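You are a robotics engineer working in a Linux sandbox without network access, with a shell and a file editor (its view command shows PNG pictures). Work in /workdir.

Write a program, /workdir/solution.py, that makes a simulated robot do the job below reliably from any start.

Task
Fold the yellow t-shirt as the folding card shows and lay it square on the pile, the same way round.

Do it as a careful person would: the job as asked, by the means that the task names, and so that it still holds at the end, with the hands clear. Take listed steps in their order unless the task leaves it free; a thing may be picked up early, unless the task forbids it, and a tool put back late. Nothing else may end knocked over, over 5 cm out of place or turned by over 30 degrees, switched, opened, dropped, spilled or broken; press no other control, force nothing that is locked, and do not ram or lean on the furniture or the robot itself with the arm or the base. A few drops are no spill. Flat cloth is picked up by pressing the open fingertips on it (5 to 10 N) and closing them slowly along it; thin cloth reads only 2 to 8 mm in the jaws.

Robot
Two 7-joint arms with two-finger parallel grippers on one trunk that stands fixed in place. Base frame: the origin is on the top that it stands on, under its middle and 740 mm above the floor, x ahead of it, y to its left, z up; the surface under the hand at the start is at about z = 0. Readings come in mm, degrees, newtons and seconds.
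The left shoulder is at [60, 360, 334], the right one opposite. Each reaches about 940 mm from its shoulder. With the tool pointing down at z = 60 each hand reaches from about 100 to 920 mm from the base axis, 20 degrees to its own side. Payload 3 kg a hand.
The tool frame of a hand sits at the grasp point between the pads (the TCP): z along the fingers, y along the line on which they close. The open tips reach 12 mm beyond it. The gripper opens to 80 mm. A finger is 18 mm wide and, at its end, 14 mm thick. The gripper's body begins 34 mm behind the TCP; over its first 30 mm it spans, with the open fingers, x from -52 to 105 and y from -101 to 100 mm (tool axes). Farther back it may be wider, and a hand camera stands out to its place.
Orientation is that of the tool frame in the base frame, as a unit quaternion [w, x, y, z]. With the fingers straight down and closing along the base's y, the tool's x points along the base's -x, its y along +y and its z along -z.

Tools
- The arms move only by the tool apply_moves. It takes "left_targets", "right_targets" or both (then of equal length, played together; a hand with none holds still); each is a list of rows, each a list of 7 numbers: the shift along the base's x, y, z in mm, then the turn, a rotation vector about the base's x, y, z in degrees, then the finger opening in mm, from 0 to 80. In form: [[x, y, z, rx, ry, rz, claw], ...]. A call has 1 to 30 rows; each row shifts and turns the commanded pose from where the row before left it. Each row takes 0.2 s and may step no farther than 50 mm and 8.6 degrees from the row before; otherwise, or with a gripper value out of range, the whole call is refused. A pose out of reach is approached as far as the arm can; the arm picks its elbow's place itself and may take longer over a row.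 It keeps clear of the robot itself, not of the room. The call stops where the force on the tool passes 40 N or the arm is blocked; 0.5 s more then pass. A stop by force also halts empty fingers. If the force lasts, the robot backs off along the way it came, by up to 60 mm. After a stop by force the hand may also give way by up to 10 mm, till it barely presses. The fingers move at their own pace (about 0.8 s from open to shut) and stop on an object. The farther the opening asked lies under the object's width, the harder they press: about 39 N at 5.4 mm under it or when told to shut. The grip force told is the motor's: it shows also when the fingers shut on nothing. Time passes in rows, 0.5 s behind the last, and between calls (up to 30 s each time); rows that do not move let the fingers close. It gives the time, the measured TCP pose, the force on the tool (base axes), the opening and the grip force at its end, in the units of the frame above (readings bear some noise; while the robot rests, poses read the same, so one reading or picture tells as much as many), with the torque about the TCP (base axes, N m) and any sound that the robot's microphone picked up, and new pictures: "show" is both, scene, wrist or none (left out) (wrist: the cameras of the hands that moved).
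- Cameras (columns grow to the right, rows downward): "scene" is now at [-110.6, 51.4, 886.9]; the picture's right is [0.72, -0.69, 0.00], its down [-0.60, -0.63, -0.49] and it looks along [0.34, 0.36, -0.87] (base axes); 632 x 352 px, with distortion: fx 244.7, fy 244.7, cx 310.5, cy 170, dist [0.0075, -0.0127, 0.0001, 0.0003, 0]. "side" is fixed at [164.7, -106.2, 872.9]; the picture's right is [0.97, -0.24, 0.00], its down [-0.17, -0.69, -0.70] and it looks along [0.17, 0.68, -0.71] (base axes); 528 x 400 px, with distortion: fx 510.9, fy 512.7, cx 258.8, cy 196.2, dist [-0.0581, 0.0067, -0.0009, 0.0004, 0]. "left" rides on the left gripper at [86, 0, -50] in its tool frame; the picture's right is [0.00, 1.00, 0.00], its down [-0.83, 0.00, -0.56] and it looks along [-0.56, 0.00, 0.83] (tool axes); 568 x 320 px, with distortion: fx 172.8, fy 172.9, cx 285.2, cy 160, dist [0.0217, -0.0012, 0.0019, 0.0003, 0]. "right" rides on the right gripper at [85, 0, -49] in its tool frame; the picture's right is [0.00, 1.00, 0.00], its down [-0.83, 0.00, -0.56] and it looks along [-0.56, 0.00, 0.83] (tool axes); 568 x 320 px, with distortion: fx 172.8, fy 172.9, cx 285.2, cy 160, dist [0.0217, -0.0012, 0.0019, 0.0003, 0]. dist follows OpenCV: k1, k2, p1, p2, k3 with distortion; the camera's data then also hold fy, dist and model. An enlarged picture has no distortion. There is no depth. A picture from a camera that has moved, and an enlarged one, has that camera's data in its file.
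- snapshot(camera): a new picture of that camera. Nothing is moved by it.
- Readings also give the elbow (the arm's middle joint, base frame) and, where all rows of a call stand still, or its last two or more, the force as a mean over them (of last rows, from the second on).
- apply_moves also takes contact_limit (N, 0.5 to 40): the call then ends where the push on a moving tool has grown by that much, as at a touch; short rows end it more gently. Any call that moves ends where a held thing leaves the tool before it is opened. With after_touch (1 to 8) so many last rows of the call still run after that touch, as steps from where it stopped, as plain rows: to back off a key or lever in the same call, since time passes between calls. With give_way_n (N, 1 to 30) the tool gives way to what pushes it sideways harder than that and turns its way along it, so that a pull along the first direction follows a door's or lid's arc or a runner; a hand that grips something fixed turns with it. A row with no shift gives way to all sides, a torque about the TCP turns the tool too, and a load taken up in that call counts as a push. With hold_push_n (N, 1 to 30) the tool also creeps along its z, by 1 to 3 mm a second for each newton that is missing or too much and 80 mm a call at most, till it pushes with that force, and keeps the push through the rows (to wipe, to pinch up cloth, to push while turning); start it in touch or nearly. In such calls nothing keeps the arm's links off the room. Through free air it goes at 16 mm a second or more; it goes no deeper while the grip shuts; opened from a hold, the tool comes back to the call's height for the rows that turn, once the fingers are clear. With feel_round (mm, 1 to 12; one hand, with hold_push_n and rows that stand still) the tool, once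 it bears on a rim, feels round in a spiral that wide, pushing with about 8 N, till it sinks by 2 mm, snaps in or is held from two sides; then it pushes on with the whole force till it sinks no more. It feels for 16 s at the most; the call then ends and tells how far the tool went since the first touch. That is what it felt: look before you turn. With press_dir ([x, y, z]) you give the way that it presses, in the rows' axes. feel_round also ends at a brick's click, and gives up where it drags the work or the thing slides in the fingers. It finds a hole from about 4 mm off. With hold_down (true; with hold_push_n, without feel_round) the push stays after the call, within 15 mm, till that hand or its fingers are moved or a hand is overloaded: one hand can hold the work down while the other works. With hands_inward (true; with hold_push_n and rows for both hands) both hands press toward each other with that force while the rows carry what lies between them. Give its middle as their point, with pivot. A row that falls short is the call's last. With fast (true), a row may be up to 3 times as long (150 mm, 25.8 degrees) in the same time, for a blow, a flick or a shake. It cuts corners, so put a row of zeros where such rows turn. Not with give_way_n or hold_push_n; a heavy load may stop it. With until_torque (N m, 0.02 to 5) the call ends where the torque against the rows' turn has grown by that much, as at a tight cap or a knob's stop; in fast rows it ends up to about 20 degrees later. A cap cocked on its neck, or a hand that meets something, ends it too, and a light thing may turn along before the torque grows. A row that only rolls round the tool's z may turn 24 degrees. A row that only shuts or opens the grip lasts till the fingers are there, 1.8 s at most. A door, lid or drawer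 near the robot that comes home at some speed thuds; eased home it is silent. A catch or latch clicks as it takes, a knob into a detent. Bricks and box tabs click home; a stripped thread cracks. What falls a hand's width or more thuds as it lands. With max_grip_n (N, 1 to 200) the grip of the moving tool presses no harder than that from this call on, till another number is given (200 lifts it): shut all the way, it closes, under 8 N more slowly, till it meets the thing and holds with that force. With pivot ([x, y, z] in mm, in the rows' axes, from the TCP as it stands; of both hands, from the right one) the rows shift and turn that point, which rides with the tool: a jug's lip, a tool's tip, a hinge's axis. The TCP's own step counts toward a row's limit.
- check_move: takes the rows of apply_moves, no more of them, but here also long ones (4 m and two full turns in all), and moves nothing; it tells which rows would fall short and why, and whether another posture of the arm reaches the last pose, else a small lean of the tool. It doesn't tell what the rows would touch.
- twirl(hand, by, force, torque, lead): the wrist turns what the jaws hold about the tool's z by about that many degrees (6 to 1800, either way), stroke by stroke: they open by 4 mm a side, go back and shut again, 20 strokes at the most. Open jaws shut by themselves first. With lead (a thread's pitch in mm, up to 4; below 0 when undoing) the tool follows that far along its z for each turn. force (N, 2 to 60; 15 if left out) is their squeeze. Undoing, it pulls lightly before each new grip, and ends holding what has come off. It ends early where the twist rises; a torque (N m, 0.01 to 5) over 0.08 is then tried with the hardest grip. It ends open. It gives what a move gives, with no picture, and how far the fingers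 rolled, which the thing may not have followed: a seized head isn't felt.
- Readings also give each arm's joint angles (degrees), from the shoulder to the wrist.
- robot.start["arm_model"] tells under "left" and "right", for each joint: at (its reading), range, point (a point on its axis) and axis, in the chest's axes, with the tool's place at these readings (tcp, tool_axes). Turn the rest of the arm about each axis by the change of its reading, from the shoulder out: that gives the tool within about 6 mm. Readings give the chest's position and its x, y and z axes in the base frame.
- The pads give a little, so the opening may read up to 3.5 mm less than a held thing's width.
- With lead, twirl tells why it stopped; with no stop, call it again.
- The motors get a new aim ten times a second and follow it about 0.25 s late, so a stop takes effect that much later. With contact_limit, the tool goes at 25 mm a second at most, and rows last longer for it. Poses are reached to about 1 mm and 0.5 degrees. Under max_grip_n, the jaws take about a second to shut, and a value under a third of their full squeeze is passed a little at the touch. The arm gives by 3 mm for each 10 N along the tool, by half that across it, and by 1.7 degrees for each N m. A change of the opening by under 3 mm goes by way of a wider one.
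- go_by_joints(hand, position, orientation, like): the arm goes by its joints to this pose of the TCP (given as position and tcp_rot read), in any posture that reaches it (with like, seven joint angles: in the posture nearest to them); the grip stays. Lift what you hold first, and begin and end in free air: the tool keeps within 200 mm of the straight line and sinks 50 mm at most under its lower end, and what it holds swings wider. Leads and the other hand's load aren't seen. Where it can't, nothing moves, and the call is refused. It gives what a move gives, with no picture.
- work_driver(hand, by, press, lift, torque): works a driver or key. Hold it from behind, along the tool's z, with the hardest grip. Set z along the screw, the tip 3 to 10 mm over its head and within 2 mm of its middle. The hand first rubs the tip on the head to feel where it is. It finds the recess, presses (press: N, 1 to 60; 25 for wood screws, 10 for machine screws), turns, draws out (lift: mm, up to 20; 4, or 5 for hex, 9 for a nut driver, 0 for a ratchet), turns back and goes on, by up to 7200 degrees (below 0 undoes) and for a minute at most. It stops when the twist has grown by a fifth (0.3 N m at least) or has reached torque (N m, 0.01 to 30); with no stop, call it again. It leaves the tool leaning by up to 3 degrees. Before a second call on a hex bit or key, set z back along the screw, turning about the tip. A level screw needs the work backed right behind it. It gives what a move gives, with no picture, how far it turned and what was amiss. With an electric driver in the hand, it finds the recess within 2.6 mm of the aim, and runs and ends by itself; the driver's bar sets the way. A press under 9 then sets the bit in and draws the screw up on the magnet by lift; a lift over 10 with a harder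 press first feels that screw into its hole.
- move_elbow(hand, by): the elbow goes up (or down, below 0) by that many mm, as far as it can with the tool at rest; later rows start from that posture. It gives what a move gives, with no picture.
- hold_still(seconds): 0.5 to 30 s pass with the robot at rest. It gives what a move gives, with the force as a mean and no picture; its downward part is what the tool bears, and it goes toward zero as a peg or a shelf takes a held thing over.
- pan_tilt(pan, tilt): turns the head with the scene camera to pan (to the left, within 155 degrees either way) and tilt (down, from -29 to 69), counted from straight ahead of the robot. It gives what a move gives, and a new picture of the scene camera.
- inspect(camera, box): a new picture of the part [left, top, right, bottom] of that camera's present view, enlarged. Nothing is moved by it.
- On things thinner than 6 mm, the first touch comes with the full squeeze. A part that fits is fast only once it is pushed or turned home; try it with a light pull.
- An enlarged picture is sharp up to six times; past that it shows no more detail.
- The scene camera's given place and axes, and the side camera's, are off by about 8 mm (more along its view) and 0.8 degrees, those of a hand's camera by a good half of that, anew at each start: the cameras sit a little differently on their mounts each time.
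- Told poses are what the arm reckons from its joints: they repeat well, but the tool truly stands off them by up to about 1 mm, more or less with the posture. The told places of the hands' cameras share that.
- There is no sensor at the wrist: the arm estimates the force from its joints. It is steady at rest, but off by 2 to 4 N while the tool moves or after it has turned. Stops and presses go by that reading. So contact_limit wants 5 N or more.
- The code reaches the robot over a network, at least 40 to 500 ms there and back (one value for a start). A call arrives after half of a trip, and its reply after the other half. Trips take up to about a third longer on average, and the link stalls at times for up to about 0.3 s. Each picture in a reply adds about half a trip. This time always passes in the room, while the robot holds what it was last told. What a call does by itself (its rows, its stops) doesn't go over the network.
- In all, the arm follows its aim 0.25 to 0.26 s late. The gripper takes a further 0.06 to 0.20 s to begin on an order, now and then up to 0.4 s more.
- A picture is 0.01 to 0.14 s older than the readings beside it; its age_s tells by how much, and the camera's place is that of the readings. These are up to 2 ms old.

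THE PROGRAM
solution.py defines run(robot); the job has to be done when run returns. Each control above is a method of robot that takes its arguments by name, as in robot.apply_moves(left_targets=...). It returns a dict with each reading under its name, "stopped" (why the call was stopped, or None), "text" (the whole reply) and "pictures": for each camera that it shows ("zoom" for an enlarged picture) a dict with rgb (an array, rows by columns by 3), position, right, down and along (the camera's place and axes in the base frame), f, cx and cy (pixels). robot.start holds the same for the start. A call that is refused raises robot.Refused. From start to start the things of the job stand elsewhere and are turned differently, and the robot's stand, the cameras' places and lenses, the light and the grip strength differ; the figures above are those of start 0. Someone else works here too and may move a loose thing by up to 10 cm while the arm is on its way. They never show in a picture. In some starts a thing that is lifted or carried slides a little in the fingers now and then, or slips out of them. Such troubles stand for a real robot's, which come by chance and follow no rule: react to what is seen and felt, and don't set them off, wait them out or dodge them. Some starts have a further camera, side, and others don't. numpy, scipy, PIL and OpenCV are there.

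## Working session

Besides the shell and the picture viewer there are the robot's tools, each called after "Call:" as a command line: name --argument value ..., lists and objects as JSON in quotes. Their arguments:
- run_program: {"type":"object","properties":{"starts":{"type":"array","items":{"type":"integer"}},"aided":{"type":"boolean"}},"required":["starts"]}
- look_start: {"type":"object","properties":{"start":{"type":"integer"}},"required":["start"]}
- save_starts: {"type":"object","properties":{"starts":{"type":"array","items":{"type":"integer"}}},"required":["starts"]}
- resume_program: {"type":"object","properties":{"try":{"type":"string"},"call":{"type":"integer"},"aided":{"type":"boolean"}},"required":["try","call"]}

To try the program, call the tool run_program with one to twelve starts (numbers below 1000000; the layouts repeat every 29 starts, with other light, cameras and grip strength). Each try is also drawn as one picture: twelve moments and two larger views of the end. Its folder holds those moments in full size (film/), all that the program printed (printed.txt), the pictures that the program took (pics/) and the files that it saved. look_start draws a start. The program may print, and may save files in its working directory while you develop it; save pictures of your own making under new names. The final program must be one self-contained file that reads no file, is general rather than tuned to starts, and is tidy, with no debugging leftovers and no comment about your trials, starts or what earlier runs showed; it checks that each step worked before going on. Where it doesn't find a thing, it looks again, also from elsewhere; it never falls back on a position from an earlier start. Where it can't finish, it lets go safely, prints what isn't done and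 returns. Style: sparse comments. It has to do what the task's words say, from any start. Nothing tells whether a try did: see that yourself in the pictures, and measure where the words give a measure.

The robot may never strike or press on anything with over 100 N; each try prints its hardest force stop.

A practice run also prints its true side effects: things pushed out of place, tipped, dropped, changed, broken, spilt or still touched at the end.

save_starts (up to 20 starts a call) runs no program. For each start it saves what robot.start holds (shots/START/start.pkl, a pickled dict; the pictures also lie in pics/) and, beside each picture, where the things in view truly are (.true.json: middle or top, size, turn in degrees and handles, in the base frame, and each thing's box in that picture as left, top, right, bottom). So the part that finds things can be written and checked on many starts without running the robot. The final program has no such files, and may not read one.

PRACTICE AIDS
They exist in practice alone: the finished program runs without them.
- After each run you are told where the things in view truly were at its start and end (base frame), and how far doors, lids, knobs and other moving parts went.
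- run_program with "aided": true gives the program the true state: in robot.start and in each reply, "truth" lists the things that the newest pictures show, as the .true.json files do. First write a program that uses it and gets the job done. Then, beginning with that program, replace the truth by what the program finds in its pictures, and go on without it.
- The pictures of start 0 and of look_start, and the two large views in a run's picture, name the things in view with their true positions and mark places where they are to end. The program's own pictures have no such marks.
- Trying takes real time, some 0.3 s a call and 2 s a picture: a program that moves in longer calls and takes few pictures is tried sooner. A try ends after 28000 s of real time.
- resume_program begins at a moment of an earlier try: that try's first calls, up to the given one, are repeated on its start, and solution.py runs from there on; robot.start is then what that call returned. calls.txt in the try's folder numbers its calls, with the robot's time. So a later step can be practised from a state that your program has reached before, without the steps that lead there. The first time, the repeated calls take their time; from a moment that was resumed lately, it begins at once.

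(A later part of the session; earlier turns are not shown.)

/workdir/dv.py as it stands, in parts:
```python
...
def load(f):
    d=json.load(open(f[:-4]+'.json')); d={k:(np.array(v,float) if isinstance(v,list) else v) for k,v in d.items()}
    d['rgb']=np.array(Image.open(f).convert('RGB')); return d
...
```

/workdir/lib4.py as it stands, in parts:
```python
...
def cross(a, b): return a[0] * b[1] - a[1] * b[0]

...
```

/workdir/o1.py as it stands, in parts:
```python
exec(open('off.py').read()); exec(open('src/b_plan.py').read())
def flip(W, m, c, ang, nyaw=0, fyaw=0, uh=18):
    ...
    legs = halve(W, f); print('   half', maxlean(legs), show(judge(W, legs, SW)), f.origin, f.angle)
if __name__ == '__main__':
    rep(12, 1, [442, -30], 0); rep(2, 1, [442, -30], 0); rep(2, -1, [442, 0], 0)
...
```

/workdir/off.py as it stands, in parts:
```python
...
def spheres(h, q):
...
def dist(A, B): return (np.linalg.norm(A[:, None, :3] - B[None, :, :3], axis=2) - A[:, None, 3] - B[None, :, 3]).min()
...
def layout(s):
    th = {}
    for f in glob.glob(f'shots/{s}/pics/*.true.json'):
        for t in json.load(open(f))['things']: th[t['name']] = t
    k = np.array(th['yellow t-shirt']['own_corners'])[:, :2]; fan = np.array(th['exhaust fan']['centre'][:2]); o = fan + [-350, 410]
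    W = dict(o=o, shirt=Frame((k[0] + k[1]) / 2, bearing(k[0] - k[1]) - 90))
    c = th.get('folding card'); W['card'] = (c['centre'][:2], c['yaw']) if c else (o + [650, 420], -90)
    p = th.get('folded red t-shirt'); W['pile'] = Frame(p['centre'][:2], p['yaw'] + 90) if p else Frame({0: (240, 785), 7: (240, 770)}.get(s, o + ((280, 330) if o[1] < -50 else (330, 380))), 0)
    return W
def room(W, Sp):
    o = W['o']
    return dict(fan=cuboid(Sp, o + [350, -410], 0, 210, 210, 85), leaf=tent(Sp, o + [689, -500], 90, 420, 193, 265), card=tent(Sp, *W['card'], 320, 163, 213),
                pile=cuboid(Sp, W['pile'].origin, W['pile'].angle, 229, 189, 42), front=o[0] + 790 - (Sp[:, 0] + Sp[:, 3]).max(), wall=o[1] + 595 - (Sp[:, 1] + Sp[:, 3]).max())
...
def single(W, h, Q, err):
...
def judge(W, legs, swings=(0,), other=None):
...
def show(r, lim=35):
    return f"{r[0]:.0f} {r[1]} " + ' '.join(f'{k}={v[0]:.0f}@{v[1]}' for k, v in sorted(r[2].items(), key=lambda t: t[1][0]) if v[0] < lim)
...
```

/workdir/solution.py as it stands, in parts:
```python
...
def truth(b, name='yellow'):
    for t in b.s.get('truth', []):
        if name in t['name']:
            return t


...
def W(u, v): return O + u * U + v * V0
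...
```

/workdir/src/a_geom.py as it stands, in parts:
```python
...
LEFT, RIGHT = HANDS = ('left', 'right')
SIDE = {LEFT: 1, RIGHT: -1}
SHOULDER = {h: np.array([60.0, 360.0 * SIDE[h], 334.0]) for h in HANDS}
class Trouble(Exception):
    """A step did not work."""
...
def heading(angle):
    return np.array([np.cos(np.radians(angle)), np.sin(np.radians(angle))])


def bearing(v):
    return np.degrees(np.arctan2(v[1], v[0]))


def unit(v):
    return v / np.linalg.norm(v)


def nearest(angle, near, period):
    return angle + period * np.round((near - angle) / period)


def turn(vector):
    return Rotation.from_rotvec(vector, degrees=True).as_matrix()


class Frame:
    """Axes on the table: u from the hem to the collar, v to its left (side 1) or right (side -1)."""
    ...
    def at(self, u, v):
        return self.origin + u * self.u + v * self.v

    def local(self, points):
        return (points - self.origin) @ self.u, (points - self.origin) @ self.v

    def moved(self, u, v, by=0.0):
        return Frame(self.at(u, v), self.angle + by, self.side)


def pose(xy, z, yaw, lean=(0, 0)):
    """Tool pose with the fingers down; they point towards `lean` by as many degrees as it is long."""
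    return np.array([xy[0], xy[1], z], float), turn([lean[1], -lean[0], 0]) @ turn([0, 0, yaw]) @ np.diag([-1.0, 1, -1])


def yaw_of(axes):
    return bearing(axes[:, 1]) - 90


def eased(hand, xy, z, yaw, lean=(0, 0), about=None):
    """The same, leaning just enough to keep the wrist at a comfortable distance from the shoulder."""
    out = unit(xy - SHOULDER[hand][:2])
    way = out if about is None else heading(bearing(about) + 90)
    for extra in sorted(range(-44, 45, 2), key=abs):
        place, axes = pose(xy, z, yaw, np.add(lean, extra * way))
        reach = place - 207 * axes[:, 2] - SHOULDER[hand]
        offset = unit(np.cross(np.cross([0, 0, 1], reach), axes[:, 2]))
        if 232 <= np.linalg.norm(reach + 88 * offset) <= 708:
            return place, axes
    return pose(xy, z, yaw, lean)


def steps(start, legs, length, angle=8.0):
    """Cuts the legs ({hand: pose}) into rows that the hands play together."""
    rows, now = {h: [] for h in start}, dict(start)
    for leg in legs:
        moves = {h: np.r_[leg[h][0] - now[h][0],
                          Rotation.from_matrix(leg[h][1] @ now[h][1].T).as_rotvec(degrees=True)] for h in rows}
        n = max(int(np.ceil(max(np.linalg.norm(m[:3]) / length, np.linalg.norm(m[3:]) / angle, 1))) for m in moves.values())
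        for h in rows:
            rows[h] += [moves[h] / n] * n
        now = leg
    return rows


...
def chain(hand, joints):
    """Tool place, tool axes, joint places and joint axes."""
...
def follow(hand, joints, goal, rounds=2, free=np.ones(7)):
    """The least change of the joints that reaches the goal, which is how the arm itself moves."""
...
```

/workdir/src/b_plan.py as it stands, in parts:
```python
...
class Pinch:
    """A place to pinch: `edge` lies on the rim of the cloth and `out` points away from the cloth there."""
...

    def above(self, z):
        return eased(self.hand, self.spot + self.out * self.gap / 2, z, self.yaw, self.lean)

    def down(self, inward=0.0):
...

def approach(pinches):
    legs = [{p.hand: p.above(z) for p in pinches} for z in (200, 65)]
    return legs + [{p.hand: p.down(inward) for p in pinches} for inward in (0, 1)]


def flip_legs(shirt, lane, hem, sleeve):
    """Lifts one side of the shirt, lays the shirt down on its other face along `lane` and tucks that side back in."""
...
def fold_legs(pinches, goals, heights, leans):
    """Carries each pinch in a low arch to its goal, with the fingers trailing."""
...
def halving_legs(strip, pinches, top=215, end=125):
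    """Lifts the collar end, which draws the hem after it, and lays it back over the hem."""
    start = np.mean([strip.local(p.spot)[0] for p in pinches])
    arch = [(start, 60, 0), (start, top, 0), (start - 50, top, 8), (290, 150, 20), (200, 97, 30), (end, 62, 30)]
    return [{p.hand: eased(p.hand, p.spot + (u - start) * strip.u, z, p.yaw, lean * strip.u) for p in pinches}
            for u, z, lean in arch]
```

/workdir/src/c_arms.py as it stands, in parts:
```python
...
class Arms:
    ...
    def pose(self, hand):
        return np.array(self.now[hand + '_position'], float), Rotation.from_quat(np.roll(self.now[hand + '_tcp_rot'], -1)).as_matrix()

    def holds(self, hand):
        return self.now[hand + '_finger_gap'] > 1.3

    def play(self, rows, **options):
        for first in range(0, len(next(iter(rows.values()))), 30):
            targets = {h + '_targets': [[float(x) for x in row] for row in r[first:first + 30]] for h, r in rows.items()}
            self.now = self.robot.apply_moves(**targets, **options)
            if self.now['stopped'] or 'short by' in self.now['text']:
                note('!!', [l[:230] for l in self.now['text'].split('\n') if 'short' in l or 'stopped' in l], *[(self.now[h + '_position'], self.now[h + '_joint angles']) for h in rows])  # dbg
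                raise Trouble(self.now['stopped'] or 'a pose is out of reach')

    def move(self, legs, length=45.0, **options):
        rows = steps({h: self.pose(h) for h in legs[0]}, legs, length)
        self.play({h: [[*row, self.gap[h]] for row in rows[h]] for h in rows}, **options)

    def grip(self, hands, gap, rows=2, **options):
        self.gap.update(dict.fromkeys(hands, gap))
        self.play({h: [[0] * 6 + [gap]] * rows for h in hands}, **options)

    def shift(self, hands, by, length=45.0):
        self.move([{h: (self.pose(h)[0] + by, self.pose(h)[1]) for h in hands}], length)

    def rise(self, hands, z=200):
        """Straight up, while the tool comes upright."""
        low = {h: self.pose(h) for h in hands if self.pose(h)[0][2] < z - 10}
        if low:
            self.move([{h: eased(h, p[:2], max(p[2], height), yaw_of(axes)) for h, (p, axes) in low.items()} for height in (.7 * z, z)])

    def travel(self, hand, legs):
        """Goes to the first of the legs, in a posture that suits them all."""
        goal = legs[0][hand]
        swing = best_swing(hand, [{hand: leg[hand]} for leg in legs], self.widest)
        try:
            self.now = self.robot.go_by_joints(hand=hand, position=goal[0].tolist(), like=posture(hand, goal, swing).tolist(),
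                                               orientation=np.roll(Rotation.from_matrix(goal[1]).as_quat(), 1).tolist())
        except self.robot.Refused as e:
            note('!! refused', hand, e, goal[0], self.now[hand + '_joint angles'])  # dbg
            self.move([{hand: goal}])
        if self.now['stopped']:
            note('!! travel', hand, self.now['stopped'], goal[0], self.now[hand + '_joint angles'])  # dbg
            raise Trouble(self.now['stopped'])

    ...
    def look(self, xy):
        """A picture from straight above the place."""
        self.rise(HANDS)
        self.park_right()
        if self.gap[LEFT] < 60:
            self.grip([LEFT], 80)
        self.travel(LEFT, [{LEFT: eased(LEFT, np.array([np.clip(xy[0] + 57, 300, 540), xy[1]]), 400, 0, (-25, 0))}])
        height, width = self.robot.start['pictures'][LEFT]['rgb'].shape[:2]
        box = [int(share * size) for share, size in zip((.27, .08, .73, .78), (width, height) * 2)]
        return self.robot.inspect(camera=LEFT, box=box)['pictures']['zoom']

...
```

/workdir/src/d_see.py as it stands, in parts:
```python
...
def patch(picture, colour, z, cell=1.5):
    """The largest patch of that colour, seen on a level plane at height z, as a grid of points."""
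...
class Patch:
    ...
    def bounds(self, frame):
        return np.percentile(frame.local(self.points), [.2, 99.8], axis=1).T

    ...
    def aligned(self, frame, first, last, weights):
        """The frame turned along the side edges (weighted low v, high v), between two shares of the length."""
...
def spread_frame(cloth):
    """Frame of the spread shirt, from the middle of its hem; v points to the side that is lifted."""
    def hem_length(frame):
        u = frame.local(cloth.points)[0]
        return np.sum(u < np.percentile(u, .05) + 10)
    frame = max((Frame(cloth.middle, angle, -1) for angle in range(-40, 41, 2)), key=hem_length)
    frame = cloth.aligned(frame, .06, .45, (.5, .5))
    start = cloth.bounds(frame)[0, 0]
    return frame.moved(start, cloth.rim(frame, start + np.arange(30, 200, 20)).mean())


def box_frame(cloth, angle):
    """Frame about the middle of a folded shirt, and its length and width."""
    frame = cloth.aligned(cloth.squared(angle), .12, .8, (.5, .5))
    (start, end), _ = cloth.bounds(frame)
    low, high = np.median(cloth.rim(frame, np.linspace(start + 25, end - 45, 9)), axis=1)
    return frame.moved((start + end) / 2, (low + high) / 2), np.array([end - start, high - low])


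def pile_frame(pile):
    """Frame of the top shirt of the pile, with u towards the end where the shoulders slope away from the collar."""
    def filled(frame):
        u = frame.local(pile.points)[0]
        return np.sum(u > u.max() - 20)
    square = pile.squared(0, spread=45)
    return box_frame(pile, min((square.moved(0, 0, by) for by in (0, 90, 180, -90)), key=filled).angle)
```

View /workdir/pics/s.png

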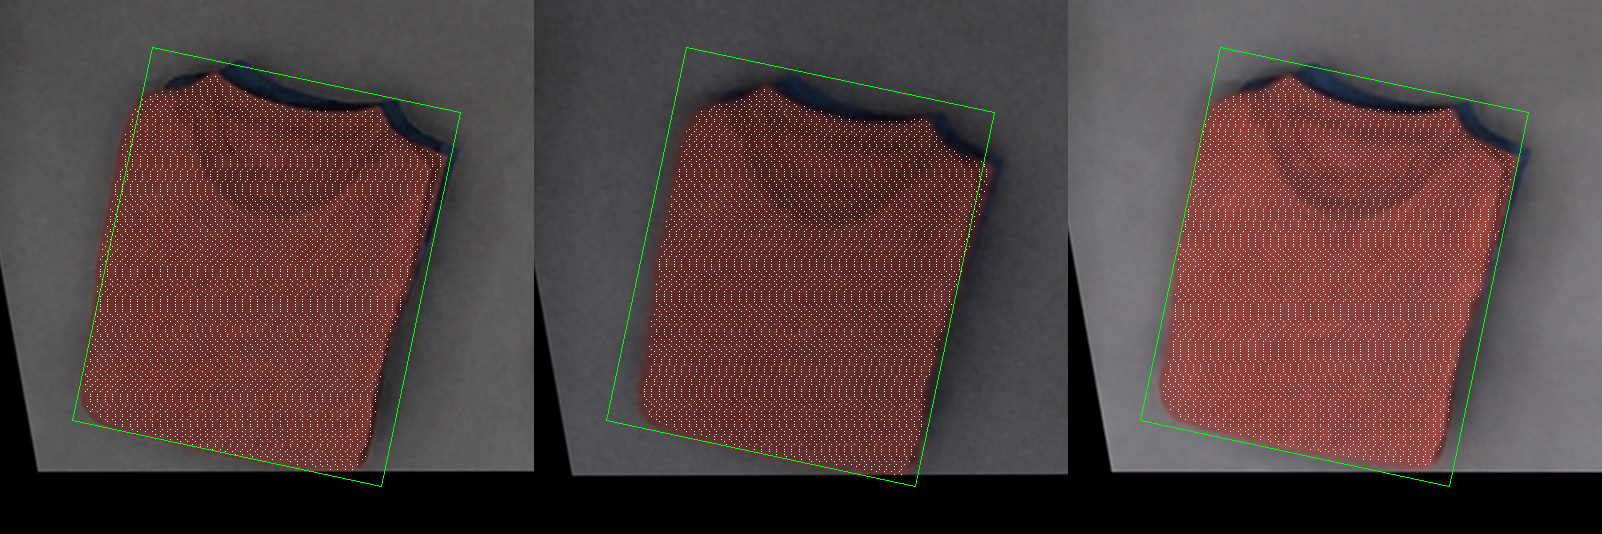

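```bash
cd /workdir && python - <<'EOF'
s=open('src/b_plan.py').read()
s=s.replace('''def approach(pinches):
    legs = [{p.hand: p.above(z) for p in pinches} for z in (200, 65)]
''','''def approach(pinches):
    legs = [{p.hand: p.above(z, aside) for p in pinches} for z, aside in ((200, 40 * (len(pinches) - 1)), (65, 0))]
''').replace('''    def above(self, z):
        return eased(self.hand, self.spot + self.out * self.gap / 2, z, self.yaw, self.lean)
''','''    def above(self, z, aside):
        xy = self.spot + self.out * self.gap / 2 + [0, aside * SIDE[self.hand]]
        return eased(self.hand, xy, z, self.yaw, self.lean)
''')
s+='''

def flipping_lane(shirt):
    """Where the shirt is turned over: about where it lies, but within the reach of both arms."""
    x, y = shirt.at(230, 0)
    if y > 370:
        return Frame([x - 18, y + 10], 87, shirt.side).moved(-225, 0)
    levels = [-100, 0, 100, 200, 300]
    middle = [x + np.interp(y, levels, [35, 28, 28, 35, 46]), y + np.interp(y, levels, [40, 15, -10, -20, -45])]
    return Frame(middle, np.interp(y, levels, [0, 1, 1, 3, 3]), shirt.side).moved(-225, 0)


def halving_place(room):
    """Frame about the middle of the strip where both hands can double it, inside the room the spread shirt took."""
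    x, y = room
    levels = [100, 200, 300, 450]
    return Frame([x + 15, y + np.interp(y, levels, [0, -30, -50, -50])], np.interp(y, levels, [-6, -18, -26, -36]))


def pulling_way(pile):
    """The direction in which the bundle is drawn on to the pile: from the front right, but clear of the left arm's base."""
    for angle in np.arange(np.clip(pile.angle + 140, 0, np.interp(pile.origin[0], [270, 420], [132, 112])), 90, -2):
        if np.linalg.norm(pile.origin + 85 * heading(angle) - SHOULDER[LEFT][:2]) > 225 or pile.origin[1] > SHOULDER[LEFT][1]:
            return heading(angle)
    return heading(90)


def rim_along(frame, size, way):
    """Distance from the middle of a box to its rim in that direction."""
    return np.min(size / 2 / np.maximum(np.abs([way @ frame.u, way @ frame.v]), 1e-6))


def leading_pinch(bundle, size, angle):
    """Pinch through all layers at the rim that leads, `angle` from the collar's direction."""
    way = heading(bundle.angle + angle)
    corner = np.clip((angle - 115) / 25, 0, 1)
    out = heading(bundle.angle + 90 + corner * (angle - 90))
    depth = 40 + 10 * corner
    spot = bundle.origin + way * (rim_along(bundle, size, way) - depth / (way @ out))
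    return Pinch(LEFT, spot + depth * out, out, bundle.angle, depth, spare=8, height=22, lean=4)


def drawing_legs(bundle, pile, size, pinch, extra=10):
    """Draws the bundle over the edge of the pile, with its leading part lifted."""
    goal = pile.at(*bundle.local(pinch.spot))
    way = unit(goal - pile.origin)
    goal, yaw = goal + extra * way, pinch.yaw + nearest(pile.angle - bundle.angle, 0, 360)
    rim = pile.origin - way * rim_along(pile, size, way)
    stations = [(pinch.spot + 10 * way, 70), (rim + 10 * way, 130), (goal - 115 * way, 145), (goal - 40 * way, 110), (goal, 72)]
    return [{LEFT: eased(LEFT, xy, z, yaw if i else pinch.yaw)} for i, (xy, z) in enumerate(stations)]
'''
open('src/b_plan.py','w').write(s)
EOF
cat > src/e_job.py <<'EOF'


# ---------------------------------------------------------------- the job

class Job:
    def __init__(self, robot):
        self.robot, self.arms = robot, Arms(robot)
        self.cloth = self.pile = self.size = self.room = None

    def find(self, colour, z, area, guess):
        """Looks down at the guess, then further afield, and once more from right above what it finds."""
        for place in [guess] + [np.array([400.0, y]) for y in (0, 300, 550, -200) if y < self.arms.widest + 200]:
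            for _ in range(3):
                found = patch(self.arms.look(place), colour, z)
                if found.area < area / 4:
                    break
                if np.linalg.norm(found.middle - place) < 60 and found.area > area:
                    return found
                place = found.middle
        raise Trouble('the shirt is not to be seen' if colour is yellow else 'the pile is not to be seen')

    def see_shirt(self, guess, z):
        self.cloth = self.find(yellow, z, 15e3, guess)
        return self.cloth

    def see_pile(self, guess):
        self.pile, self.size = pile_frame(self.find(red, 35, 25e3, guess))
        self.arms.widest = max(405, self.pile.origin[1] + 60)
        note('pile', self.pile.origin, self.pile.angle, self.size)  # dbg

    def survey(self):
        def glimpse(colour, z, otherwise):
            best = max((patch(p, colour, z, 4) for p in self.robot.start['pictures'].values()), key=lambda p: p.area)
            return best.middle if best.area > 8e3 else otherwise
        self.arms.rise(HANDS, 370)
        self.room = self.see_shirt(glimpse(yellow, 2, np.array([430.0, 100])), 3).middle
        self.see_pile(glimpse(red, 35, self.room + [-130, 350]))

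    def take(self, pinches, legs, push=9):
        for p in sorted(pinches, key=lambda p: p.hand):
            self.arms.travel(p.hand, approach(pinches) + legs)
        self.arms.pinch(pinches, push)

    def let_go(self, hands, gap, way):
        self.arms.grip(hands, gap)
        self.arms.shift(hands, way, 25)

    def flip(self):
        shirt = spread_frame(self.cloth)
        (_, length), (_, span) = self.cloth.bounds(shirt)
        lane = flipping_lane(shirt)
        up = 18 if abs(lane.angle) < 45 else 25
        side, = self.cloth.rim(shirt, [up + 10])[1]
        top, = self.cloth.rim(shirt, [.79 * span], across=False)[1]
        note('spread', shirt.origin, shirt.angle, length, span, side, top, self.cloth.area)  # dbg
        hem = Pinch(RIGHT, shirt.at(up, side), shirt.v, 180)
        sleeve = Pinch(LEFT, shirt.at(top, .79 * span), unit(shirt.u + .85 * shirt.v), 0)
        legs = flip_legs(shirt, lane, hem, sleeve)
        self.take([hem, sleeve], legs)
        self.arms.move(legs[:4], 35)
        self.arms.move(legs[4:], 25)
        self.let_go(HANDS, 50, [*(5 * lane.v), 70])
        self.see_shirt(lane.at(225, 0), 4)
        return lane

    def fold_side(self, lane):
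        cloth = self.cloth
        frame = cloth.aligned(lane, .09, .82, (1, 0))
        start, end = cloth.bounds(frame)[0]
        frame = frame.moved(start, np.median(cloth.rim(frame, start + np.arange(40, 380, 20))[0]))
        u, v = frame.local(cloth.points)
        side, = cloth.rim(frame, [25])[1]
        tip = np.percentile(v[u > 270], 99.8)
        note('half', frame.origin, frame.angle, end - start, cloth.rim(frame, [25, 120, 220])[1], u[(u > 270) & (v > tip - 10)].mean(), tip, 'collar', np.mean(np.percentile(v[u > u.max() - 14], [0, 100])))  # dbg
        pinches = [Pinch(RIGHT, frame.at(np.percentile(u[np.abs(v - side + 20) < 20], .3) + 18, side), frame.v, frame.angle + 180, 32),
                   Pinch(LEFT, frame.at(u[(u > 270) & (v > tip - 10)].mean(), tip), frame.v, frame.angle, 36)]
        creases = self.size[1] + np.array(TUNE.get('crease', [0, 8]))
        goals = [p.spot - 2 * (frame.local(p.spot)[1] - crease) * frame.v for p, crease in zip(pinches, creases)]
        legs = fold_legs(pinches, goals, (45, 55), (30, 40))
        self.take(pinches, legs)
        self.arms.move(legs, 25)
        self.let_go(HANDS, 70, [*(-20 * frame.v), 50])
        self.see_shirt(frame.at(225, 90), 10)
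        return frame.angle

    def slide(self, start, goal, lag=.025):
        """Turns and shifts the folded shirt on the table, with the open fingertips pressed on its middle."""
        by = nearest(goal.angle - start.angle, 0, 360) * (1 + lag)
        azimuth = bearing((start.origin + goal.origin) / 2 - SHOULDER[LEFT][:2])
        yaw = nearest(start.angle, azimuth - 45 - by / 2, 90)
        count = int(max(abs(by) / 7.5, np.linalg.norm(goal.origin - start.origin) / 12, 4))
        legs = [{LEFT: eased(LEFT, start.origin, z, yaw)} for z in (200, 70, 24)]
        legs += [{LEFT: eased(LEFT, start.origin + (goal.origin - start.origin) * s, 24, yaw + by * s)} for s in (.33, .67, 1)]
        self.arms.travel(LEFT, legs)
        self.arms.gap[LEFT] = 80
        self.arms.move(legs[1:3])
        self.arms.grip([LEFT], 80, 4, hold_push_n=9)
        row = [*(goal.origin - start.origin) / count, 0, 0, 0, by / count, 80]
        self.arms.play({LEFT: [row] * count}, hold_push_n=9)
        self.arms.shift([LEFT], [0, 0, 50])

    def halve(self, angle):
        strip, size = box_frame(self.cloth, angle)
        note('strip', strip.origin, strip.angle, size, np.diff(self.cloth.rim(strip, [-200, -100, 0, 100, 170]), axis=0))  # dbg
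        place = halving_place(self.room)
        for _ in range(2):
            if self.room[1] < 140 or abs(strip.angle - place.angle) < 8:
                break
            self.slide(strip, place)
            strip, size = box_frame(self.see_shirt(place.origin, 10), place.angle)
            note('strip', strip.origin, strip.angle, size, np.diff(self.cloth.rim(strip, [-200, -100, 0, 100, 170]), axis=0))  # dbg
        strip = strip.moved(-size[0] / 2, 0)
        aside = size[1] / 2 - 18
        tops = self.cloth.rim(strip, [aside, -aside], across=False)[1]
        pinches = [Pinch(h, strip.at(top, aside * SIDE[h]), strip.u, strip.angle - 90 * SIDE[h], 36, 8) for h, top in zip(HANDS, tops)]
        legs = halving_legs(strip, pinches, *TUNE.get('halve', ()))
        self.take(pinches, legs)
        self.arms.move(legs, 22)
        self.let_go(HANDS, 70, [*(-20 * strip.u), 50])
        self.arms.move([{h: eased(h, self.arms.pose(h)[0][:2] + [40, 45 * SIDE[h]], 200, yaw_of(self.arms.pose(h)[1])) for h in HANDS}])
        self.see_shirt(strip.at(235, 0), 18)
        return strip.angle + 180

    def stack(self, angle):
        bundle, size = box_frame(self.cloth, angle)
        note('bundle', bundle.origin, bundle.angle, size, np.diff(self.cloth.bounds(bundle)).T)  # dbg
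        self.see_pile(self.pile.origin)
        pile, way = self.pile, pulling_way(self.pile)
        ready = Frame(pile.origin - way * (2 * rim_along(pile, self.size, way) + 35), pile.angle)
        for _ in range(3):
            if abs(nearest(bundle.angle - ready.angle, 0, 360)) < 5 and np.linalg.norm(bundle.origin - ready.origin) < 30:
                break
            self.slide(bundle, ready)
            bundle, size = box_frame(self.see_shirt(ready.origin, 18), ready.angle)
            note('ready', ready.local(bundle.origin), bundle.angle - ready.angle, size, np.diff(self.cloth.bounds(bundle)).T, 'alpha', bearing(way) - pile.angle)  # dbg
        pinch = leading_pinch(bundle, size, bearing(way) - pile.angle)
        legs = drawing_legs(bundle, pile, self.size, pinch)
        self.take([pinch], legs, 13)
        self.arms.move(legs, 18)
        self.let_go([LEFT], 80, [0, 0, 40])
        placed, size = box_frame(self.see_shirt(pile.origin, 58), pile.angle)
        note('placed', pile.local(placed.origin), placed.angle - pile.angle, size, self.cloth.bounds(pile))  # dbg


def run(robot):
    job = Job(robot)
    try:
        job.survey()
        job.stack(job.halve(job.fold_side(job.flip())))
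    except Trouble as trouble:
        print('Not done:', trouble)
        note('TROUBLE', trouble)  # dbg
EOF
cat > src/dev.py <<'EOF'
TUNE = {}
def _fmt(x):
    if isinstance(x, np.ndarray): x = x.tolist()
    if isinstance(x, (list, tuple)): return '[' + ' '.join(map(_fmt, x)) + ']'
    if isinstance(x, (float, np.floating)): return f'{x:.1f}' if abs(x) < 20 else f'{x:.0f}'
    return str(x)
def note(*a):
    with open('log.txt', 'a') as f: print(*map(_fmt, a), file=f)
EOF
cat > mk.sh <<'EOF'
cat src/a_geom.py src/b_plan.py src/c_arms.py src/d_see.py src/e_job.py src/dev.py $@ > solution.py
EOF
cat > mock.py <<'EOF'
import pickle
exec(open('off.py').read())
for f in 'b_plan c_arms d_see e_job dev'.split(): exec(open(f'src/{f}.py').read())
note = lambda *a: None
def poly(f, P):
    P = np.array([f.at(*p) for p in P]); m = np.zeros((600, 1100), np.uint8)
    cv2.fillPoly(m, [np.round(np.stack([P[:, 1] + 600, P[:, 0]], 1) / 1.5).astype(np.int32)], 1); i, j = np.nonzero(m)
    return Patch(np.stack([i * 1.5, j * 1.5 - 600], 1), 1.5)
HALF = [(0, 166), (266, 166), (258, 204), (346, 252), (411, 140), (440, 66), (452, 55), (435, 0)]
FOLD = [(-110, -91), (-110, 91), (85, 91), (110, 55), (95, 0), (110, -55), (85, -91)]
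class Mock:
    class Refused(Exception): pass
    def __init__(s, n):
        s.W = layout(n); s.start = pickle.load(open(f'shots/{n}/start.pkl', 'rb')); s.q = {h: np.array(s.start[h + '_joint angles']) for h in HANDS}
        s.M = {}; s.stage = 'survey'; s.lean = {}
    def check(s, hands, kind):
        Sp = {h: spheres(h, s.q[h]) for h in HANDS}; M = {'arms': (dist(*Sp.values()) - 22, 0)}
        for h in hands:
            M.update(single(s.W, h, [s.q[h]], 0))
        for k, (v, _) in M.items():
            if v < s.M.setdefault(s.stage, {}).get(k + kind, 1e9): s.M[s.stage][k + kind] = v
    def reply(s):
        r = dict(stopped=None, text='')
        for h in HANDS:
            p, R, _, _ = chain(h, s.q[h]); r.update({h + '_position': p.tolist(), h + '_tcp_rot': np.roll(Rotation.from_matrix(R).as_quat(), 1), h + '_finger_gap': 4, h + '_joint angles': s.q[h]})
        return r
    def apply_moves(s, **k):
        T = {h: k[h + '_targets'] for h in HANDS if h + '_targets' in k}; G = {h: chain(h, s.q[h])[:2] for h in T}
        for i in range(len(next(iter(T.values())))):
            for h in T:
                r = np.array(T[h][i]); assert np.linalg.norm(r[:3]) <= 50 and np.linalg.norm(r[3:6]) <= 8.6 and 0 <= r[6] <= 80, r
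                G[h] = G[h][0] + r[:3], turn(r[3:6]) @ G[h][1]; s.q[h] = follow(h, s.q[h], G[h], 3)
                e = np.linalg.norm(chain(h, s.q[h])[0] - G[h][0])
                if e > 4: s.M.setdefault(s.stage, {})[h[0] + 'reach'] = -e
                if G[h][0][2] < 25: s.lean[s.stage + h[0]] = max(s.lean.get(s.stage + h[0], 0), round(np.degrees(np.arccos(min(1, -G[h][1][2, 2])))))
            s.check(T, '')
        return s.reply()
    def go_by_joints(s, hand, position, orientation, like):
        q0 = s.q[hand]
        for t in np.linspace(0, 1, 12): s.q[hand] = q0 + (np.array(like) - q0) * t; s.check([hand], 'J')
        e = np.linalg.norm(chain(hand, s.q[hand])[0] - position)
        if e > 3: s.M[s.stage][hand[0] + 'ik'] = -e
        return s.reply()
    def inspect(s, **k): return dict(pictures=dict(zoom=None))
class Dry(Job):
    def find(s, colour, z, area, guess):
        s.arms.look(guess); W = s.robot.W
        return poly(W['pile'], FOLD) if colour is red else s.truth
    def survey(s):
        s.truth = poly(s.robot.W['shirt'], HALF + [(u, -v) for u, v in HALF[::-1]]); super().survey()
    def flip(s):
        s.robot.stage = 'flip'; s.f = f = flipping_lane(spread_frame(s.cloth)); s.f = f = f.moved(0, -135, 6 * f.side)
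        s.truth = poly(f, [(0, 0), (0, 268), (266, 259), (258, 296), (335, 339), (411, 232), (452, 147), (435, 92), (452, 37), (430, 0)]); return super().flip()
    def fold_side(s, lane):
        s.robot.stage = 'side'; s.shape = [(-225, -92), (-225, 92), (200, 92), (227, 55), (210, 0), (227, -55), (200, -92)]; s.f = s.f.moved(225, 92)
        s.truth = poly(s.f, s.shape); return super().fold_side(lane)
    def slide(s, a, b, **k):
        st = s.robot.stage; s.robot.stage += 'S'; super().slide(a, b, **k); s.robot.stage = st; s.f = b; s.truth = poly(b, s.shape)
        P = s.truth.points[::20]; m = room(s.robot.W, np.c_[P, np.zeros((len(P), 2))])
        for k, v in m.items(): s.robot.M[st + 'S']['cloth' + k] = v
    def take(s, pinches, legs, *a):
        super().take(pinches, legs, *a)
        if s.robot.stage == 'halve': s.shape = FOLD; s.truth = poly(s.f.moved(5, 0, 180), FOLD)
        if s.robot.stage == 'stack': s.truth = poly(s.robot.W['pile'], FOLD); s.alpha = bearing(pulling_way(s.pile)) - s.pile.angle
    def halve(s, a): s.robot.stage = 'halve'; return super().halve(a)
    def stack(s, a): s.robot.stage = 'stack'; return super().stack(a)
if __name__ == '__main__':
    for n in map(int, sys.argv[1:]):
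        r = Mock(n); j = Dry(r); j.survey(); j.stack(j.halve(j.fold_side(j.flip())))
        print(n, r.W['o'], 'a', round(j.alpha), {k: v for k, v in r.lean.items() if v > 5}, ' | '.join(st + ' ' + ' '.join(f'{k}={v:.0f}' for k, v in M.items() if v < 14) for st, M in r.M.items() if min(M.values()) < 14))
EOF
python - <<'EOF'
s=open('/workdir/off.py').read()
s=s.replace("Frame({0: (240, 785), 7: (240, 770)}.get(s, o + ((280, 330) if o[1] < -50 else (330, 380))), 0)","Frame(*{0: ((272, 780), 0), 7: ((262, 836), 0), 5: ((328, 364), 0), 24: ((315, 370), 0), 17: ((275, 230), 0), 26: ((275, 245), 0)}[s])")
open('/workdir/off.py','w').write(s)
EOF
(python mock.py 3 17 26 2 8 10 12 15 16 24 4 25 > /tmp/a 2>&1 & python mock.py 6 14 19 20 27 28 1 9 21 0 7 > /tmp/b 2>&1; wait); cat /tmp/a /tmp/b
```

```text
3 [   0. -100.] a 96 {'flipr': 30, 'sider': 18} flip armsJ=-7 arms=-11 lreach=-31 | side armsJ=2 arms=2 | halve lwallJ=-10 lwall=-10 | stack lwallJ=-31 lpile=9 lwall=-31
17 [   0. -100.] a 90 {'flipr': 30, 'sider': 18} survey lwallJ=4 | flip armsJ=-7 lwallJ=4 arms=-11 lreach=-31 | side armsJ=2 arms=2 | halve lwallJ=-10 lwall=-10 | stack lwallJ=-34 lpile=9 lwall=-34
26 [   0. -100.] a 90 {'flipr': 30, 'sider': 18} flip armsJ=-7 arms=-11 lreach=-31 | side armsJ=2 arms=2 | halve lwallJ=-10 lwall=-10 | stack lwallJ=-56 lpile=9 lwall=-56
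2 [0. 0.] a 140 {'flipr': 14} side armsJ=9 | halve lcard=1 | stack lwallJ=-11 lpile=9 lwall=2
8 [0. 0.] a 100 {'flipr': 14} side armsJ=9 | stack lpile=9 | stackS clothcard=0
10 [0. 0.] a 133 {'flipr': 14} side armsJ=9 | stack lpile=9
12 [0. 0.] a 135 {'flipr': 14} side armsJ=9 | stack lwallJ=-14 lpile=9 lwall=-0
15 [0. 0.] a 96 {'flipr': 14} side armsJ=9 | stack lpile=9
16 [0. 0.] a 105 {'flipr': 14} side armsJ=9 | stack lpile=9
24 [0. 0.] a 126 {'flipr': 14} side armsJ=9 | stack lpile=9
4 [  0. 100.] a 103 {} side armsJ=10 | halve arms=9 | stack lpile=9
25 [  0. 100.] a 140 {} side armsJ=10 | halve arms=9 | stack lwallJ=1 lpile=9
6 [  0. 200.] a 130 {} flip armsJ=2 | halve ljoint=-419 ljointJ=-419 rleafJ=4 | stack lpile=9
14 [  0. 200.] a 127 {} flip armsJ=2 | halve ljoint=-419 ljointJ=-419 rleafJ=4 | stack lpile=9
19 [  0. 200.] a 132 {'stackl': 7} flip armsJ=2 | halve ljoint=-419 ljointJ=-419 rleafJ=4 | stack ljointJ=12 lpile=8 ljoint=12
20 [  0. 200.] a 138 {} flip armsJ=2 | halve ljoint=-419 ljointJ=-419 rleafJ=4 | stack ljointJ=-35 lpile=9 ljoint=-35
27 [  0. 200.] a 137 {} flip armsJ=5 rfan=13 | halve ljoint=-948 ljointJ=-921 rleafJ=4 | stack lpile=9
28 [  0. 200.] a 140 {'stackl': 11} flip armsJ=2 | halve ljoint=-419 ljointJ=-419 rleafJ=4 | stack lpile=8
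1 [  0. 300.] a 106 {} flip armsJ=-21 arms=10 | side armsJ=-1 | halve arms=-7 ljoint=-2 rleafJ=3 rleaf=1 rbase=1 | stack lpile=9
9 [  0. 300.] a 120 {} flip armsJ=-21 arms=10 | side armsJ=-1 | halve arms=-7 ljoint=-2 rleafJ=3 rleaf=1 rbase=1 | stack lpile=9
21 [  0. 300.] a 140 {'stackl': 9} flip armsJ=-21 arms=10 | side armsJ=-1 | halve arms=-7 ljoint=-2 rleafJ=3 rleaf=1 rbase=1 | stack lpile=8
0 [  0. 450.] a 132 {} side ljointJ=-168 ljoint=-168 | halve arms=-59 ljoint=-34 ljointJ=-34 rleaf=-9 rbase=-31 | stack lpile=9
7 [-50. 450.] a 132 {} flip rbase=11 | side rleaf=-2 | halve arms=-60 ljoint=-1 rleafJ=6 rleaf=-29 rbase=-61 | stack lpile=9 | stackS clothcard=-7
```

```bash
cd /workdir && cat > m2.py <<'EOF'
exec(open('mock.py').read().split("if __name__")[0])
n, st, h = int(sys.argv[1]), sys.argv[2], sys.argv[3]
r = Mock(n); c = r.check; last = [None]
def check(hands, kind):
    c(hands, kind)
    if r.stage == st and h in hands and (last[0] is None or np.abs(r.q[h] - last[0]).max() > int(sys.argv[4])):
        last[0] = r.q[h]; p, R, P, _ = chain(h, r.q[h]); print(kind or ' ', r.q[h], p, round(np.degrees(np.arccos(min(1, -R[2, 2])))), P[3])
r.check = check
j = Dry(r); j.survey(); j.stack(j.halve(j.fold_side(j.flip())))
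EOF
python m2.py 6 halve left 22 | tail -22; echo; python m2.py 12 stack left 14 | tail -14; echo;  python m2.py 26 stack left 14 | tail -14; echo; python m2.py 0 side left 30
```

```text
J [ 20.  -1.   2. 117.   6.  82.  -9.] [501. 165. 337.] 18 [131. 332. 652.]
J [ 20.   1.   0. 104.   8.  98.  19.] [502. 170. 400.] 25 [145. 330. 648.]
J [  3.  11.  16. 106.  -4.  87.  -6.] [555. 201. 308.] 23 [196. 329. 630.]
J [-13.  20.  33. 107. -17.  75. -30.] [595. 222. 234.] 20 [240. 356. 606.]
J [-29.  30.  49. 109. -29.  64. -54.] [631. 223. 195.] 10 [268. 406. 581.]
  [-25.  52.  45. 106. -52.  45. -60.] [657. 179.  41.] 0 [343. 429. 482.]
  [-45.  30.  66. 118. -36.  51. -68.] [621. 191. 215.] 3 [246. 438. 591.]
  [-58.  20.  72. 138. -39.  28. -64.] [566. 209. 189.] 13 [195. 429. 623.]
  [-40.  12.  45. 149. -68.   3. -38.] [513. 226. 139.] 22 [193. 396. 630.]
  [-31.  12.  33. 147. -93.  -0. -14.] [496. 232. 129.] 24 [199. 390. 628.]
  [ -32.   14.   35.  144. -122.    0.   14.] [479. 237. 118.] 26 [204. 394. 625.]
  [ -47.   16.   52.  148. -149.    9.   41.] [445. 248.  97.] 30 [201. 416. 623.]
  [ -66.   19.   70.  165. -176.   35.   62.] [391. 266.  71.] 45 [184. 450. 623.]
  [-100.   15.  103.  174. -180.   38.   70.] [361. 276.  95.] 50 [128. 437. 644.]
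  [-123.   19.  121.  166. -161.   10.   46.] [366. 290. 137.] 36 [ 84. 454. 646.]
  [-171.    7.  171.  154. -157.  -13.   50.] [377. 304. 162.] 21 [105. 366. 657.]
  [-190.    3.  195.  146. -170.  -23.   67.] [383. 310. 175.] 14 [124. 351. 654.]
J [-153.   -4.  163.  128. -148.  -16.   69.] [536. 205. 244.] 35 [159. 337. 644.]
J [-115.   -2.  127.  122. -113.   10.   58.] [662. 184. 364.] 61 [146. 332. 648.]
J [-76.  -1.  90. 117. -79.  35.  47.] [707. 245. 445.] 62 [139. 337. 650.]
J [-38.   1.  54. 111. -44.  60.  36.] [667. 283. 428.] 40 [143. 340. 649.]
J [  0.   2.  18. 105.  -9.  86.  25.] [570. 225. 391.] 15 [151. 334. 646.]

J [ 16.  -4.   0. 130.   7.  64.  26.] [510. 216. 283.] 11 [116. 344. 655.]
J [ 14. -10.   0. 146.   6.  47.  30.] [474. 244. 231.] 5 [ 83. 354. 660.]
  [ 14.  -9.  -0. 159.   7.  28.  31.] [442. 264. 166.] 4 [ 91. 352. 659.]
  [ 14.  11.   2. 157.  17.  10.  23.] [442. 264.  65.] 4 [196. 322. 628.]
  [ 31.  11. -12. 155.   9.  15.  33.] [447. 246.  70.] 0 [190. 303. 628.]
  [ 28.  -6. -20. 164.  -5.  21.  36.] [411. 305. 120.] 0 [114. 363. 656.]
  [ 18. -18. -26. 169. -14.  35.  28.] [363. 382. 143.] 7 [ 45. 403. 657.]
  [ 12. -13. -38. 169. -15.  36.  12.] [314. 458. 110.] 14 [ 61. 411. 657.]
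  [ 14.  -3. -45. 170.  -5.  26.  -3.] [292. 491.  72.] 14 [116. 406. 652.]
  [  8. -16. -44. 170. -20.  38.   7.] [292. 491. 112.] 14 [ 38. 421. 654.]
  [  2. -32. -38. 170. -25.  52.  12.] [292. 491. 170.] 12 [-50. 416. 636.]
J [ -2. -35. -26. 158. -19.  68.   7.] [319. 509. 256.] 14 [-59. 392. 636.]
J [ -5. -28. -13. 144. -11.  83.   0.] [361. 485. 332.] 20 [-20. 372. 650.]
J [ -7. -22.   0. 129.  -3.  98.  -7.] [397. 416. 400.] 25 [ 18. 354. 658.]

J [ 39. -13.   5. 124.  18.  86.  23.] [321.  18. 387.] 23 [ 61. 349. 660.]
J [ 43. -12.   0. 121.  17.  90.  40.] [331.  29. 400.] 25 [ 71. 350. 660.]
J [ 41. -16.   4. 134.  16.  76.  39.] [315.  32. 341.] 19 [ 49. 362. 660.]
J [ 40. -20.   8. 147.  16.  61.  39.] [298.  48. 284.] 13 [ 27. 372. 659.]
J [ 38. -24.  12. 160.  16.  46.  38.] [282.  77. 231.] 6 [  4. 382. 655.]
  [ 37. -18.  16. 170.  17.  25.  37.] [273. 104. 155.] 4 [ 30. 355. 659.]
  [ 37.   6.  15. 168.  16.   3.  36.] [273. 104.  65.] 4 [135. 275. 640.]
  [ 57.   9.  -2. 164.  13.   5.  42.] [272.  87.  54.] 1 [135. 250. 632.]
  [ 61.  -5. -15. 168.  -3.  22.  49.] [273. 127. 100.] 5 [102. 326. 656.]
  [ 55. -18. -17. 169.  -8.  40.  46.] [274. 178. 137.] 12 [ 69. 391. 659.]
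  [ 49. -13. -28. 170.  -9.  46.  30.] [274. 266. 110.] 24 [ 89. 386. 658.]
  [ 41. -31. -31. 170. -16.  63.  26.] [274. 306. 170.] 24 [ 10. 459. 641.]
J [ 33. -37. -21. 161. -10.  77.  24.] [303. 306. 254.] 22 [-29. 454. 634.]
J [ 23. -34.  -8. 146.   1.  90.  20.] [328. 277. 346.] 24 [-33. 413. 642.]

J [-11.  -8.   0. 115.  -5.  97. -11.] [474. 461. 400.] 25 [ 99. 368. 658.]
J [-15.   4.   0. 114.  -3.  75.  22.] [562. 501. 309.] 14 [163. 387. 643.]
J [-18.  16.   0. 114.  -0.  52.  55.] [624. 548. 218.] 2 [220. 413. 614.]
  [-21.  28.   2. 129.   1.  20.  61.] [578. 527.  50.] 3 [268. 434. 575.]
  [-56.  18.  36. 148.  23.   1.  34.] [521. 536. 101.] 20 [190. 467. 614.]
  [-88.  30.  63. 155.  29. -15.  18.] [490. 541.  99.] 30 [140. 550. 588.]
  [-119.   46.   68.  169.   10.  -24.    7.] [394. 556.  88.] 40 [  8. 615. 531.]
  [-133.   14.   99.  167.   21.    1.   24.] [387. 557. 122.] 20 [ 76. 462. 644.]
  [-171.    7.  137.  163.   -1.   17.   48.] [387. 557. 134.] 7 [ 91. 412. 655.]
J [-148.   13.  118.  151.  -15.   50.   49.] [394. 535. 172.] 13 [ 70. 440. 651.]
J [-117.    8.   92.  144.  -13.   60.   36.] [398. 527. 166.] 23 [115. 433. 648.]
J [-87.   2.  66. 137. -10.  71.  23.] [414. 523. 199.] 29 [138. 401. 649.]
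J [-56.  -3.  39. 130.  -8.  81.  10.] [439. 506. 267.] 30 [128. 368. 653.]
J [-26.  -9.  13. 123.  -6.  92.  -4.] [453. 471. 356.] 27 [ 95. 356. 659.]
```

```bash
cd /workdir && python - <<'EOF'
import re
s=open('src/a_geom.py').read()
a=s.index('def eased('); b=s.index('def steps(')
s=s[:a]+'''def eased(hand, xy, z, yaw, lean=(0, 0), about=None):
    """The same, leaning just enough to keep the wrist at a comfortable distance from the shoulder."""
    out = unit(xy - SHOULDER[hand][:2])
    way = out if about is None else heading(nearest(bearing(about) + 90, bearing(out), 180))
    lean = np.array(lean, float)
    for _ in range(25):
        place, axes = pose(xy, z, yaw, lean)
        reach = place - 207 * axes[:, 2] - SHOULDER[hand]
        wrist = np.linalg.norm(reach + 88 * unit(np.cross(np.cross([0, 0, 1], reach), axes[:, 2])))
        if 232 <= wrist <= 708:
            break
        lean += 2 * way * np.sign(wrist - 470)
    return place, axes


'''+s[b:]
open('src/a_geom.py','w').write(s)

s=open('src/c_arms.py').read()
a=s.index('    def rise('); b=s.index('    def travel(')
s=s[:a]+'''    def rise(self, hands, z=200, away=(0, 0)):
        """Up and upright, moving `away` and a little apart once the fingers are clear."""
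        legs = [{}, {}]
        for h in hands:
            place, axes = self.pose(h)
            if place[2] < z - 10:
                aside = np.add(away, [0, 35 * SIDE[h] * (len(hands) - 1)])
                for leg, share, height in zip(legs, (.3, 1), (max(place[2], .6 * z), z)):
                    leg[h] = eased(h, place[:2] + share * aside, height, yaw_of(axes))
        if legs[0]:
            self.move(legs)

'''+s[b:]
open('src/c_arms.py','w').write(s)

s=open('src/d_see.py').read()
s=s.replace("""v points to the side that is lifted.""","""v points to the side that the arms can lift best.""").replace("Frame(cloth.middle, angle, -1) for","Frame(cloth.middle, angle, 1 if cloth.middle[1] < -50 else -1) for")
open('src/d_see.py','w').write(s)

s=open('src/b_plan.py').read()
s=s.replace('''    levels = [-100, 0, 100, 200, 300]
    middle = [x + np.interp(y, levels, [35, 28, 28, 35, 46]), y + np.interp(y, levels, [40, 15, -10, -20, -45])]
    return Frame(middle, np.interp(y, levels, [0, 1, 1, 3, 3]), shirt.side).moved(-225, 0)
''','''    if shirt.side > 0:
        return Frame([x + 28, y - 20], 3, shirt.side).moved(-225, 0)
    levels = [0, 100, 200, 300]
    middle = [x + np.interp(y, levels, [28, 28, 35, 46]), y + np.interp(y, levels, [10, -10, -20, -45])]
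    return Frame(middle, 2, shirt.side).moved(-225, 0)
''')
open('src/b_plan.py','w').write(s)

s=open('src/e_job.py').read()
s=s.replace("""        hem = Pinch(RIGHT, shirt.at(up, side), shirt.v, 180)
        sleeve = Pinch(LEFT,""","""        near, far = HANDS[::shirt.side]
        hem = Pinch(near, shirt.at(up, side), shirt.v, -180 * SIDE[near])
        sleeve = Pinch(far,""")
s=s.replace("""        pinches = [Pinch(RIGHT, frame.at(np.percentile(u[np.abs(v - side + 20) < 20], .3) + 18, side), frame.v, frame.angle + 180, 32),
                   Pinch(LEFT,""","""        near, far = HANDS[::frame.side]
        pinches = [Pinch(near, frame.at(np.percentile(u[np.abs(v - side + 20) < 20], .3) + 18, side), frame.v, frame.angle + 180, 32),
                   Pinch(far,""")
s=s.replace("""        self.arms.move([{h: eased(h, self.arms.pose(h)[0][:2] + [40, 45 * SIDE[h]], 200, yaw_of(self.arms.pose(h)[1])) for h in HANDS}])
""","""        self.arms.rise(HANDS, away=60 * strip.u)
""")
s=s.replace("""        self.let_go([LEFT], 80, [0, 0, 40])
""","""        self.let_go([LEFT], 80, [0, 0, 40])
        self.arms.rise([LEFT], away=(100, -60))
""")
s=s.replace("""        self.let_go(HANDS, 50, [*(5 * lane.v), 70])
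""","""        self.let_go(HANDS, 50, [*(5 * lane.v), 70])
        self.arms.rise(HANDS, away=(30, 0))
""").replace("""[*(-20 * frame.v), 50])
""","""[*(-20 * frame.v), 50])
        self.arms.rise(HANDS, away=(30, 0))
""")
open('src/e_job.py','w').write(s)
EOF
cat > o3.py <<'EOF'
exec(open('off.py').read()); exec(open('src/b_plan.py').read())
from scipy.optimize import minimize
def ev(W, x, out=False):
    f = Frame(W['o'] + x[:2], x[2]).moved(-225, 0)
    P = [Pinch(h, f.at(437, 74 * SIDE[h]), f.u, f.angle - 90 * SIDE[h], 36, 8) for h in HANDS]
    L = approach(P) + halving_legs(f, P); r = judge(W, L, (-30, 0, 30)); c = sum(min(v[0] - 25, 0) ** 2 for v in r[2].values())
    lean = {h: np.degrees(np.arcsin(L[-1][h][1][:2, 2] @ f.u)) for h in HANDS}; c += sum((30 - v) ** 2 for v in lean.values())
    pl = [np.degrees(np.arccos(min(1, -L[2][h][1][2, 2]))) for h in HANDS]; c += sum(v * v for v in pl) / 2
    cl = np.array([[*f.at(u, v), 0, 0] for u in (0, 225, 450) for v in (-95, 95)])
    for k, v in room(W, cl).items(): c += min(v - 25, 0) ** 2
    if out: print(x, round(c), lean, pl, show(r, 25), {k: round(v) for k, v in room(W, cl).items() if v < 25})
    return c
for s, x0 in [(4, (455, 0, -6)), (14, (455, -30, -18)), (21, (455, -50, -26)), (0, (470, -60, -30)), (7, (470, -60, -30)), (2, (455, 40, -6))][int(sys.argv[1])::2]:
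    W = layout(s); x0 = np.array(x0, float)
    r = minimize(lambda x: ev(W, x), x0, method='Nelder-Mead', options=dict(maxfev=60, initial_simplex=np.vstack([x0, x0 + np.diag([20, -25, 12])])))
    print(s, end=' '); ev(W, r.x, True)
EOF
(python o3.py 0 > /tmp/a & python o3.py 1 > /tmp/b; wait); cat /tmp/a /tmp/b | sed 's/np.float64//g'
```

```text
4 [451.  16.  26.] 9 {'left': (30.00000000000001), 'right': (30.000000000000004)} [(0.0), (0.0)] 22 (0, 0) arms=22@5 {}
21 [459. -45. -10.] 904 {'left': (0.22225458555820352), 'right': (29.999999999999996)} [(0.0), (0.0)] 22 (30, 0) arms=22@19 lfront=22@0 {}
7 [ 441. -108.    2.] 3908 {'left': (-17.17073043856067), 'right': (29.999999999999993)} [(0.0), (20.000000000000032)] -5 (-30, 0) rleaf=-5@6 rbase=3@21 arms=18@8 ljoint=19@21 rfan=23@21 {}
14 [464. -43. -15.] 427 {'left': (12.013252405875164), 'right': (29.999999999999996)} [(0.0), (0.0)] 16 (0, 0) lfront=16@0 rleaf=21@6 arms=22@18 {}
0 [491.  19. -35.] 1457 {'left': (30.000000000000004), 'right': (16.147357301596088)} [(0.0), (25.999999999999996)] 5 (30, 30) lfront=5@0 arms=9@16 rbase=20@21 rleaf=22@0 {'pile': 10}
2 [451. -54.  -7.] 9 {'left': (30.00000000000001), 'right': (30.00000000000001)} [(0.0), (0.0)] 22 (30, 0) arms=22@5 {}
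```

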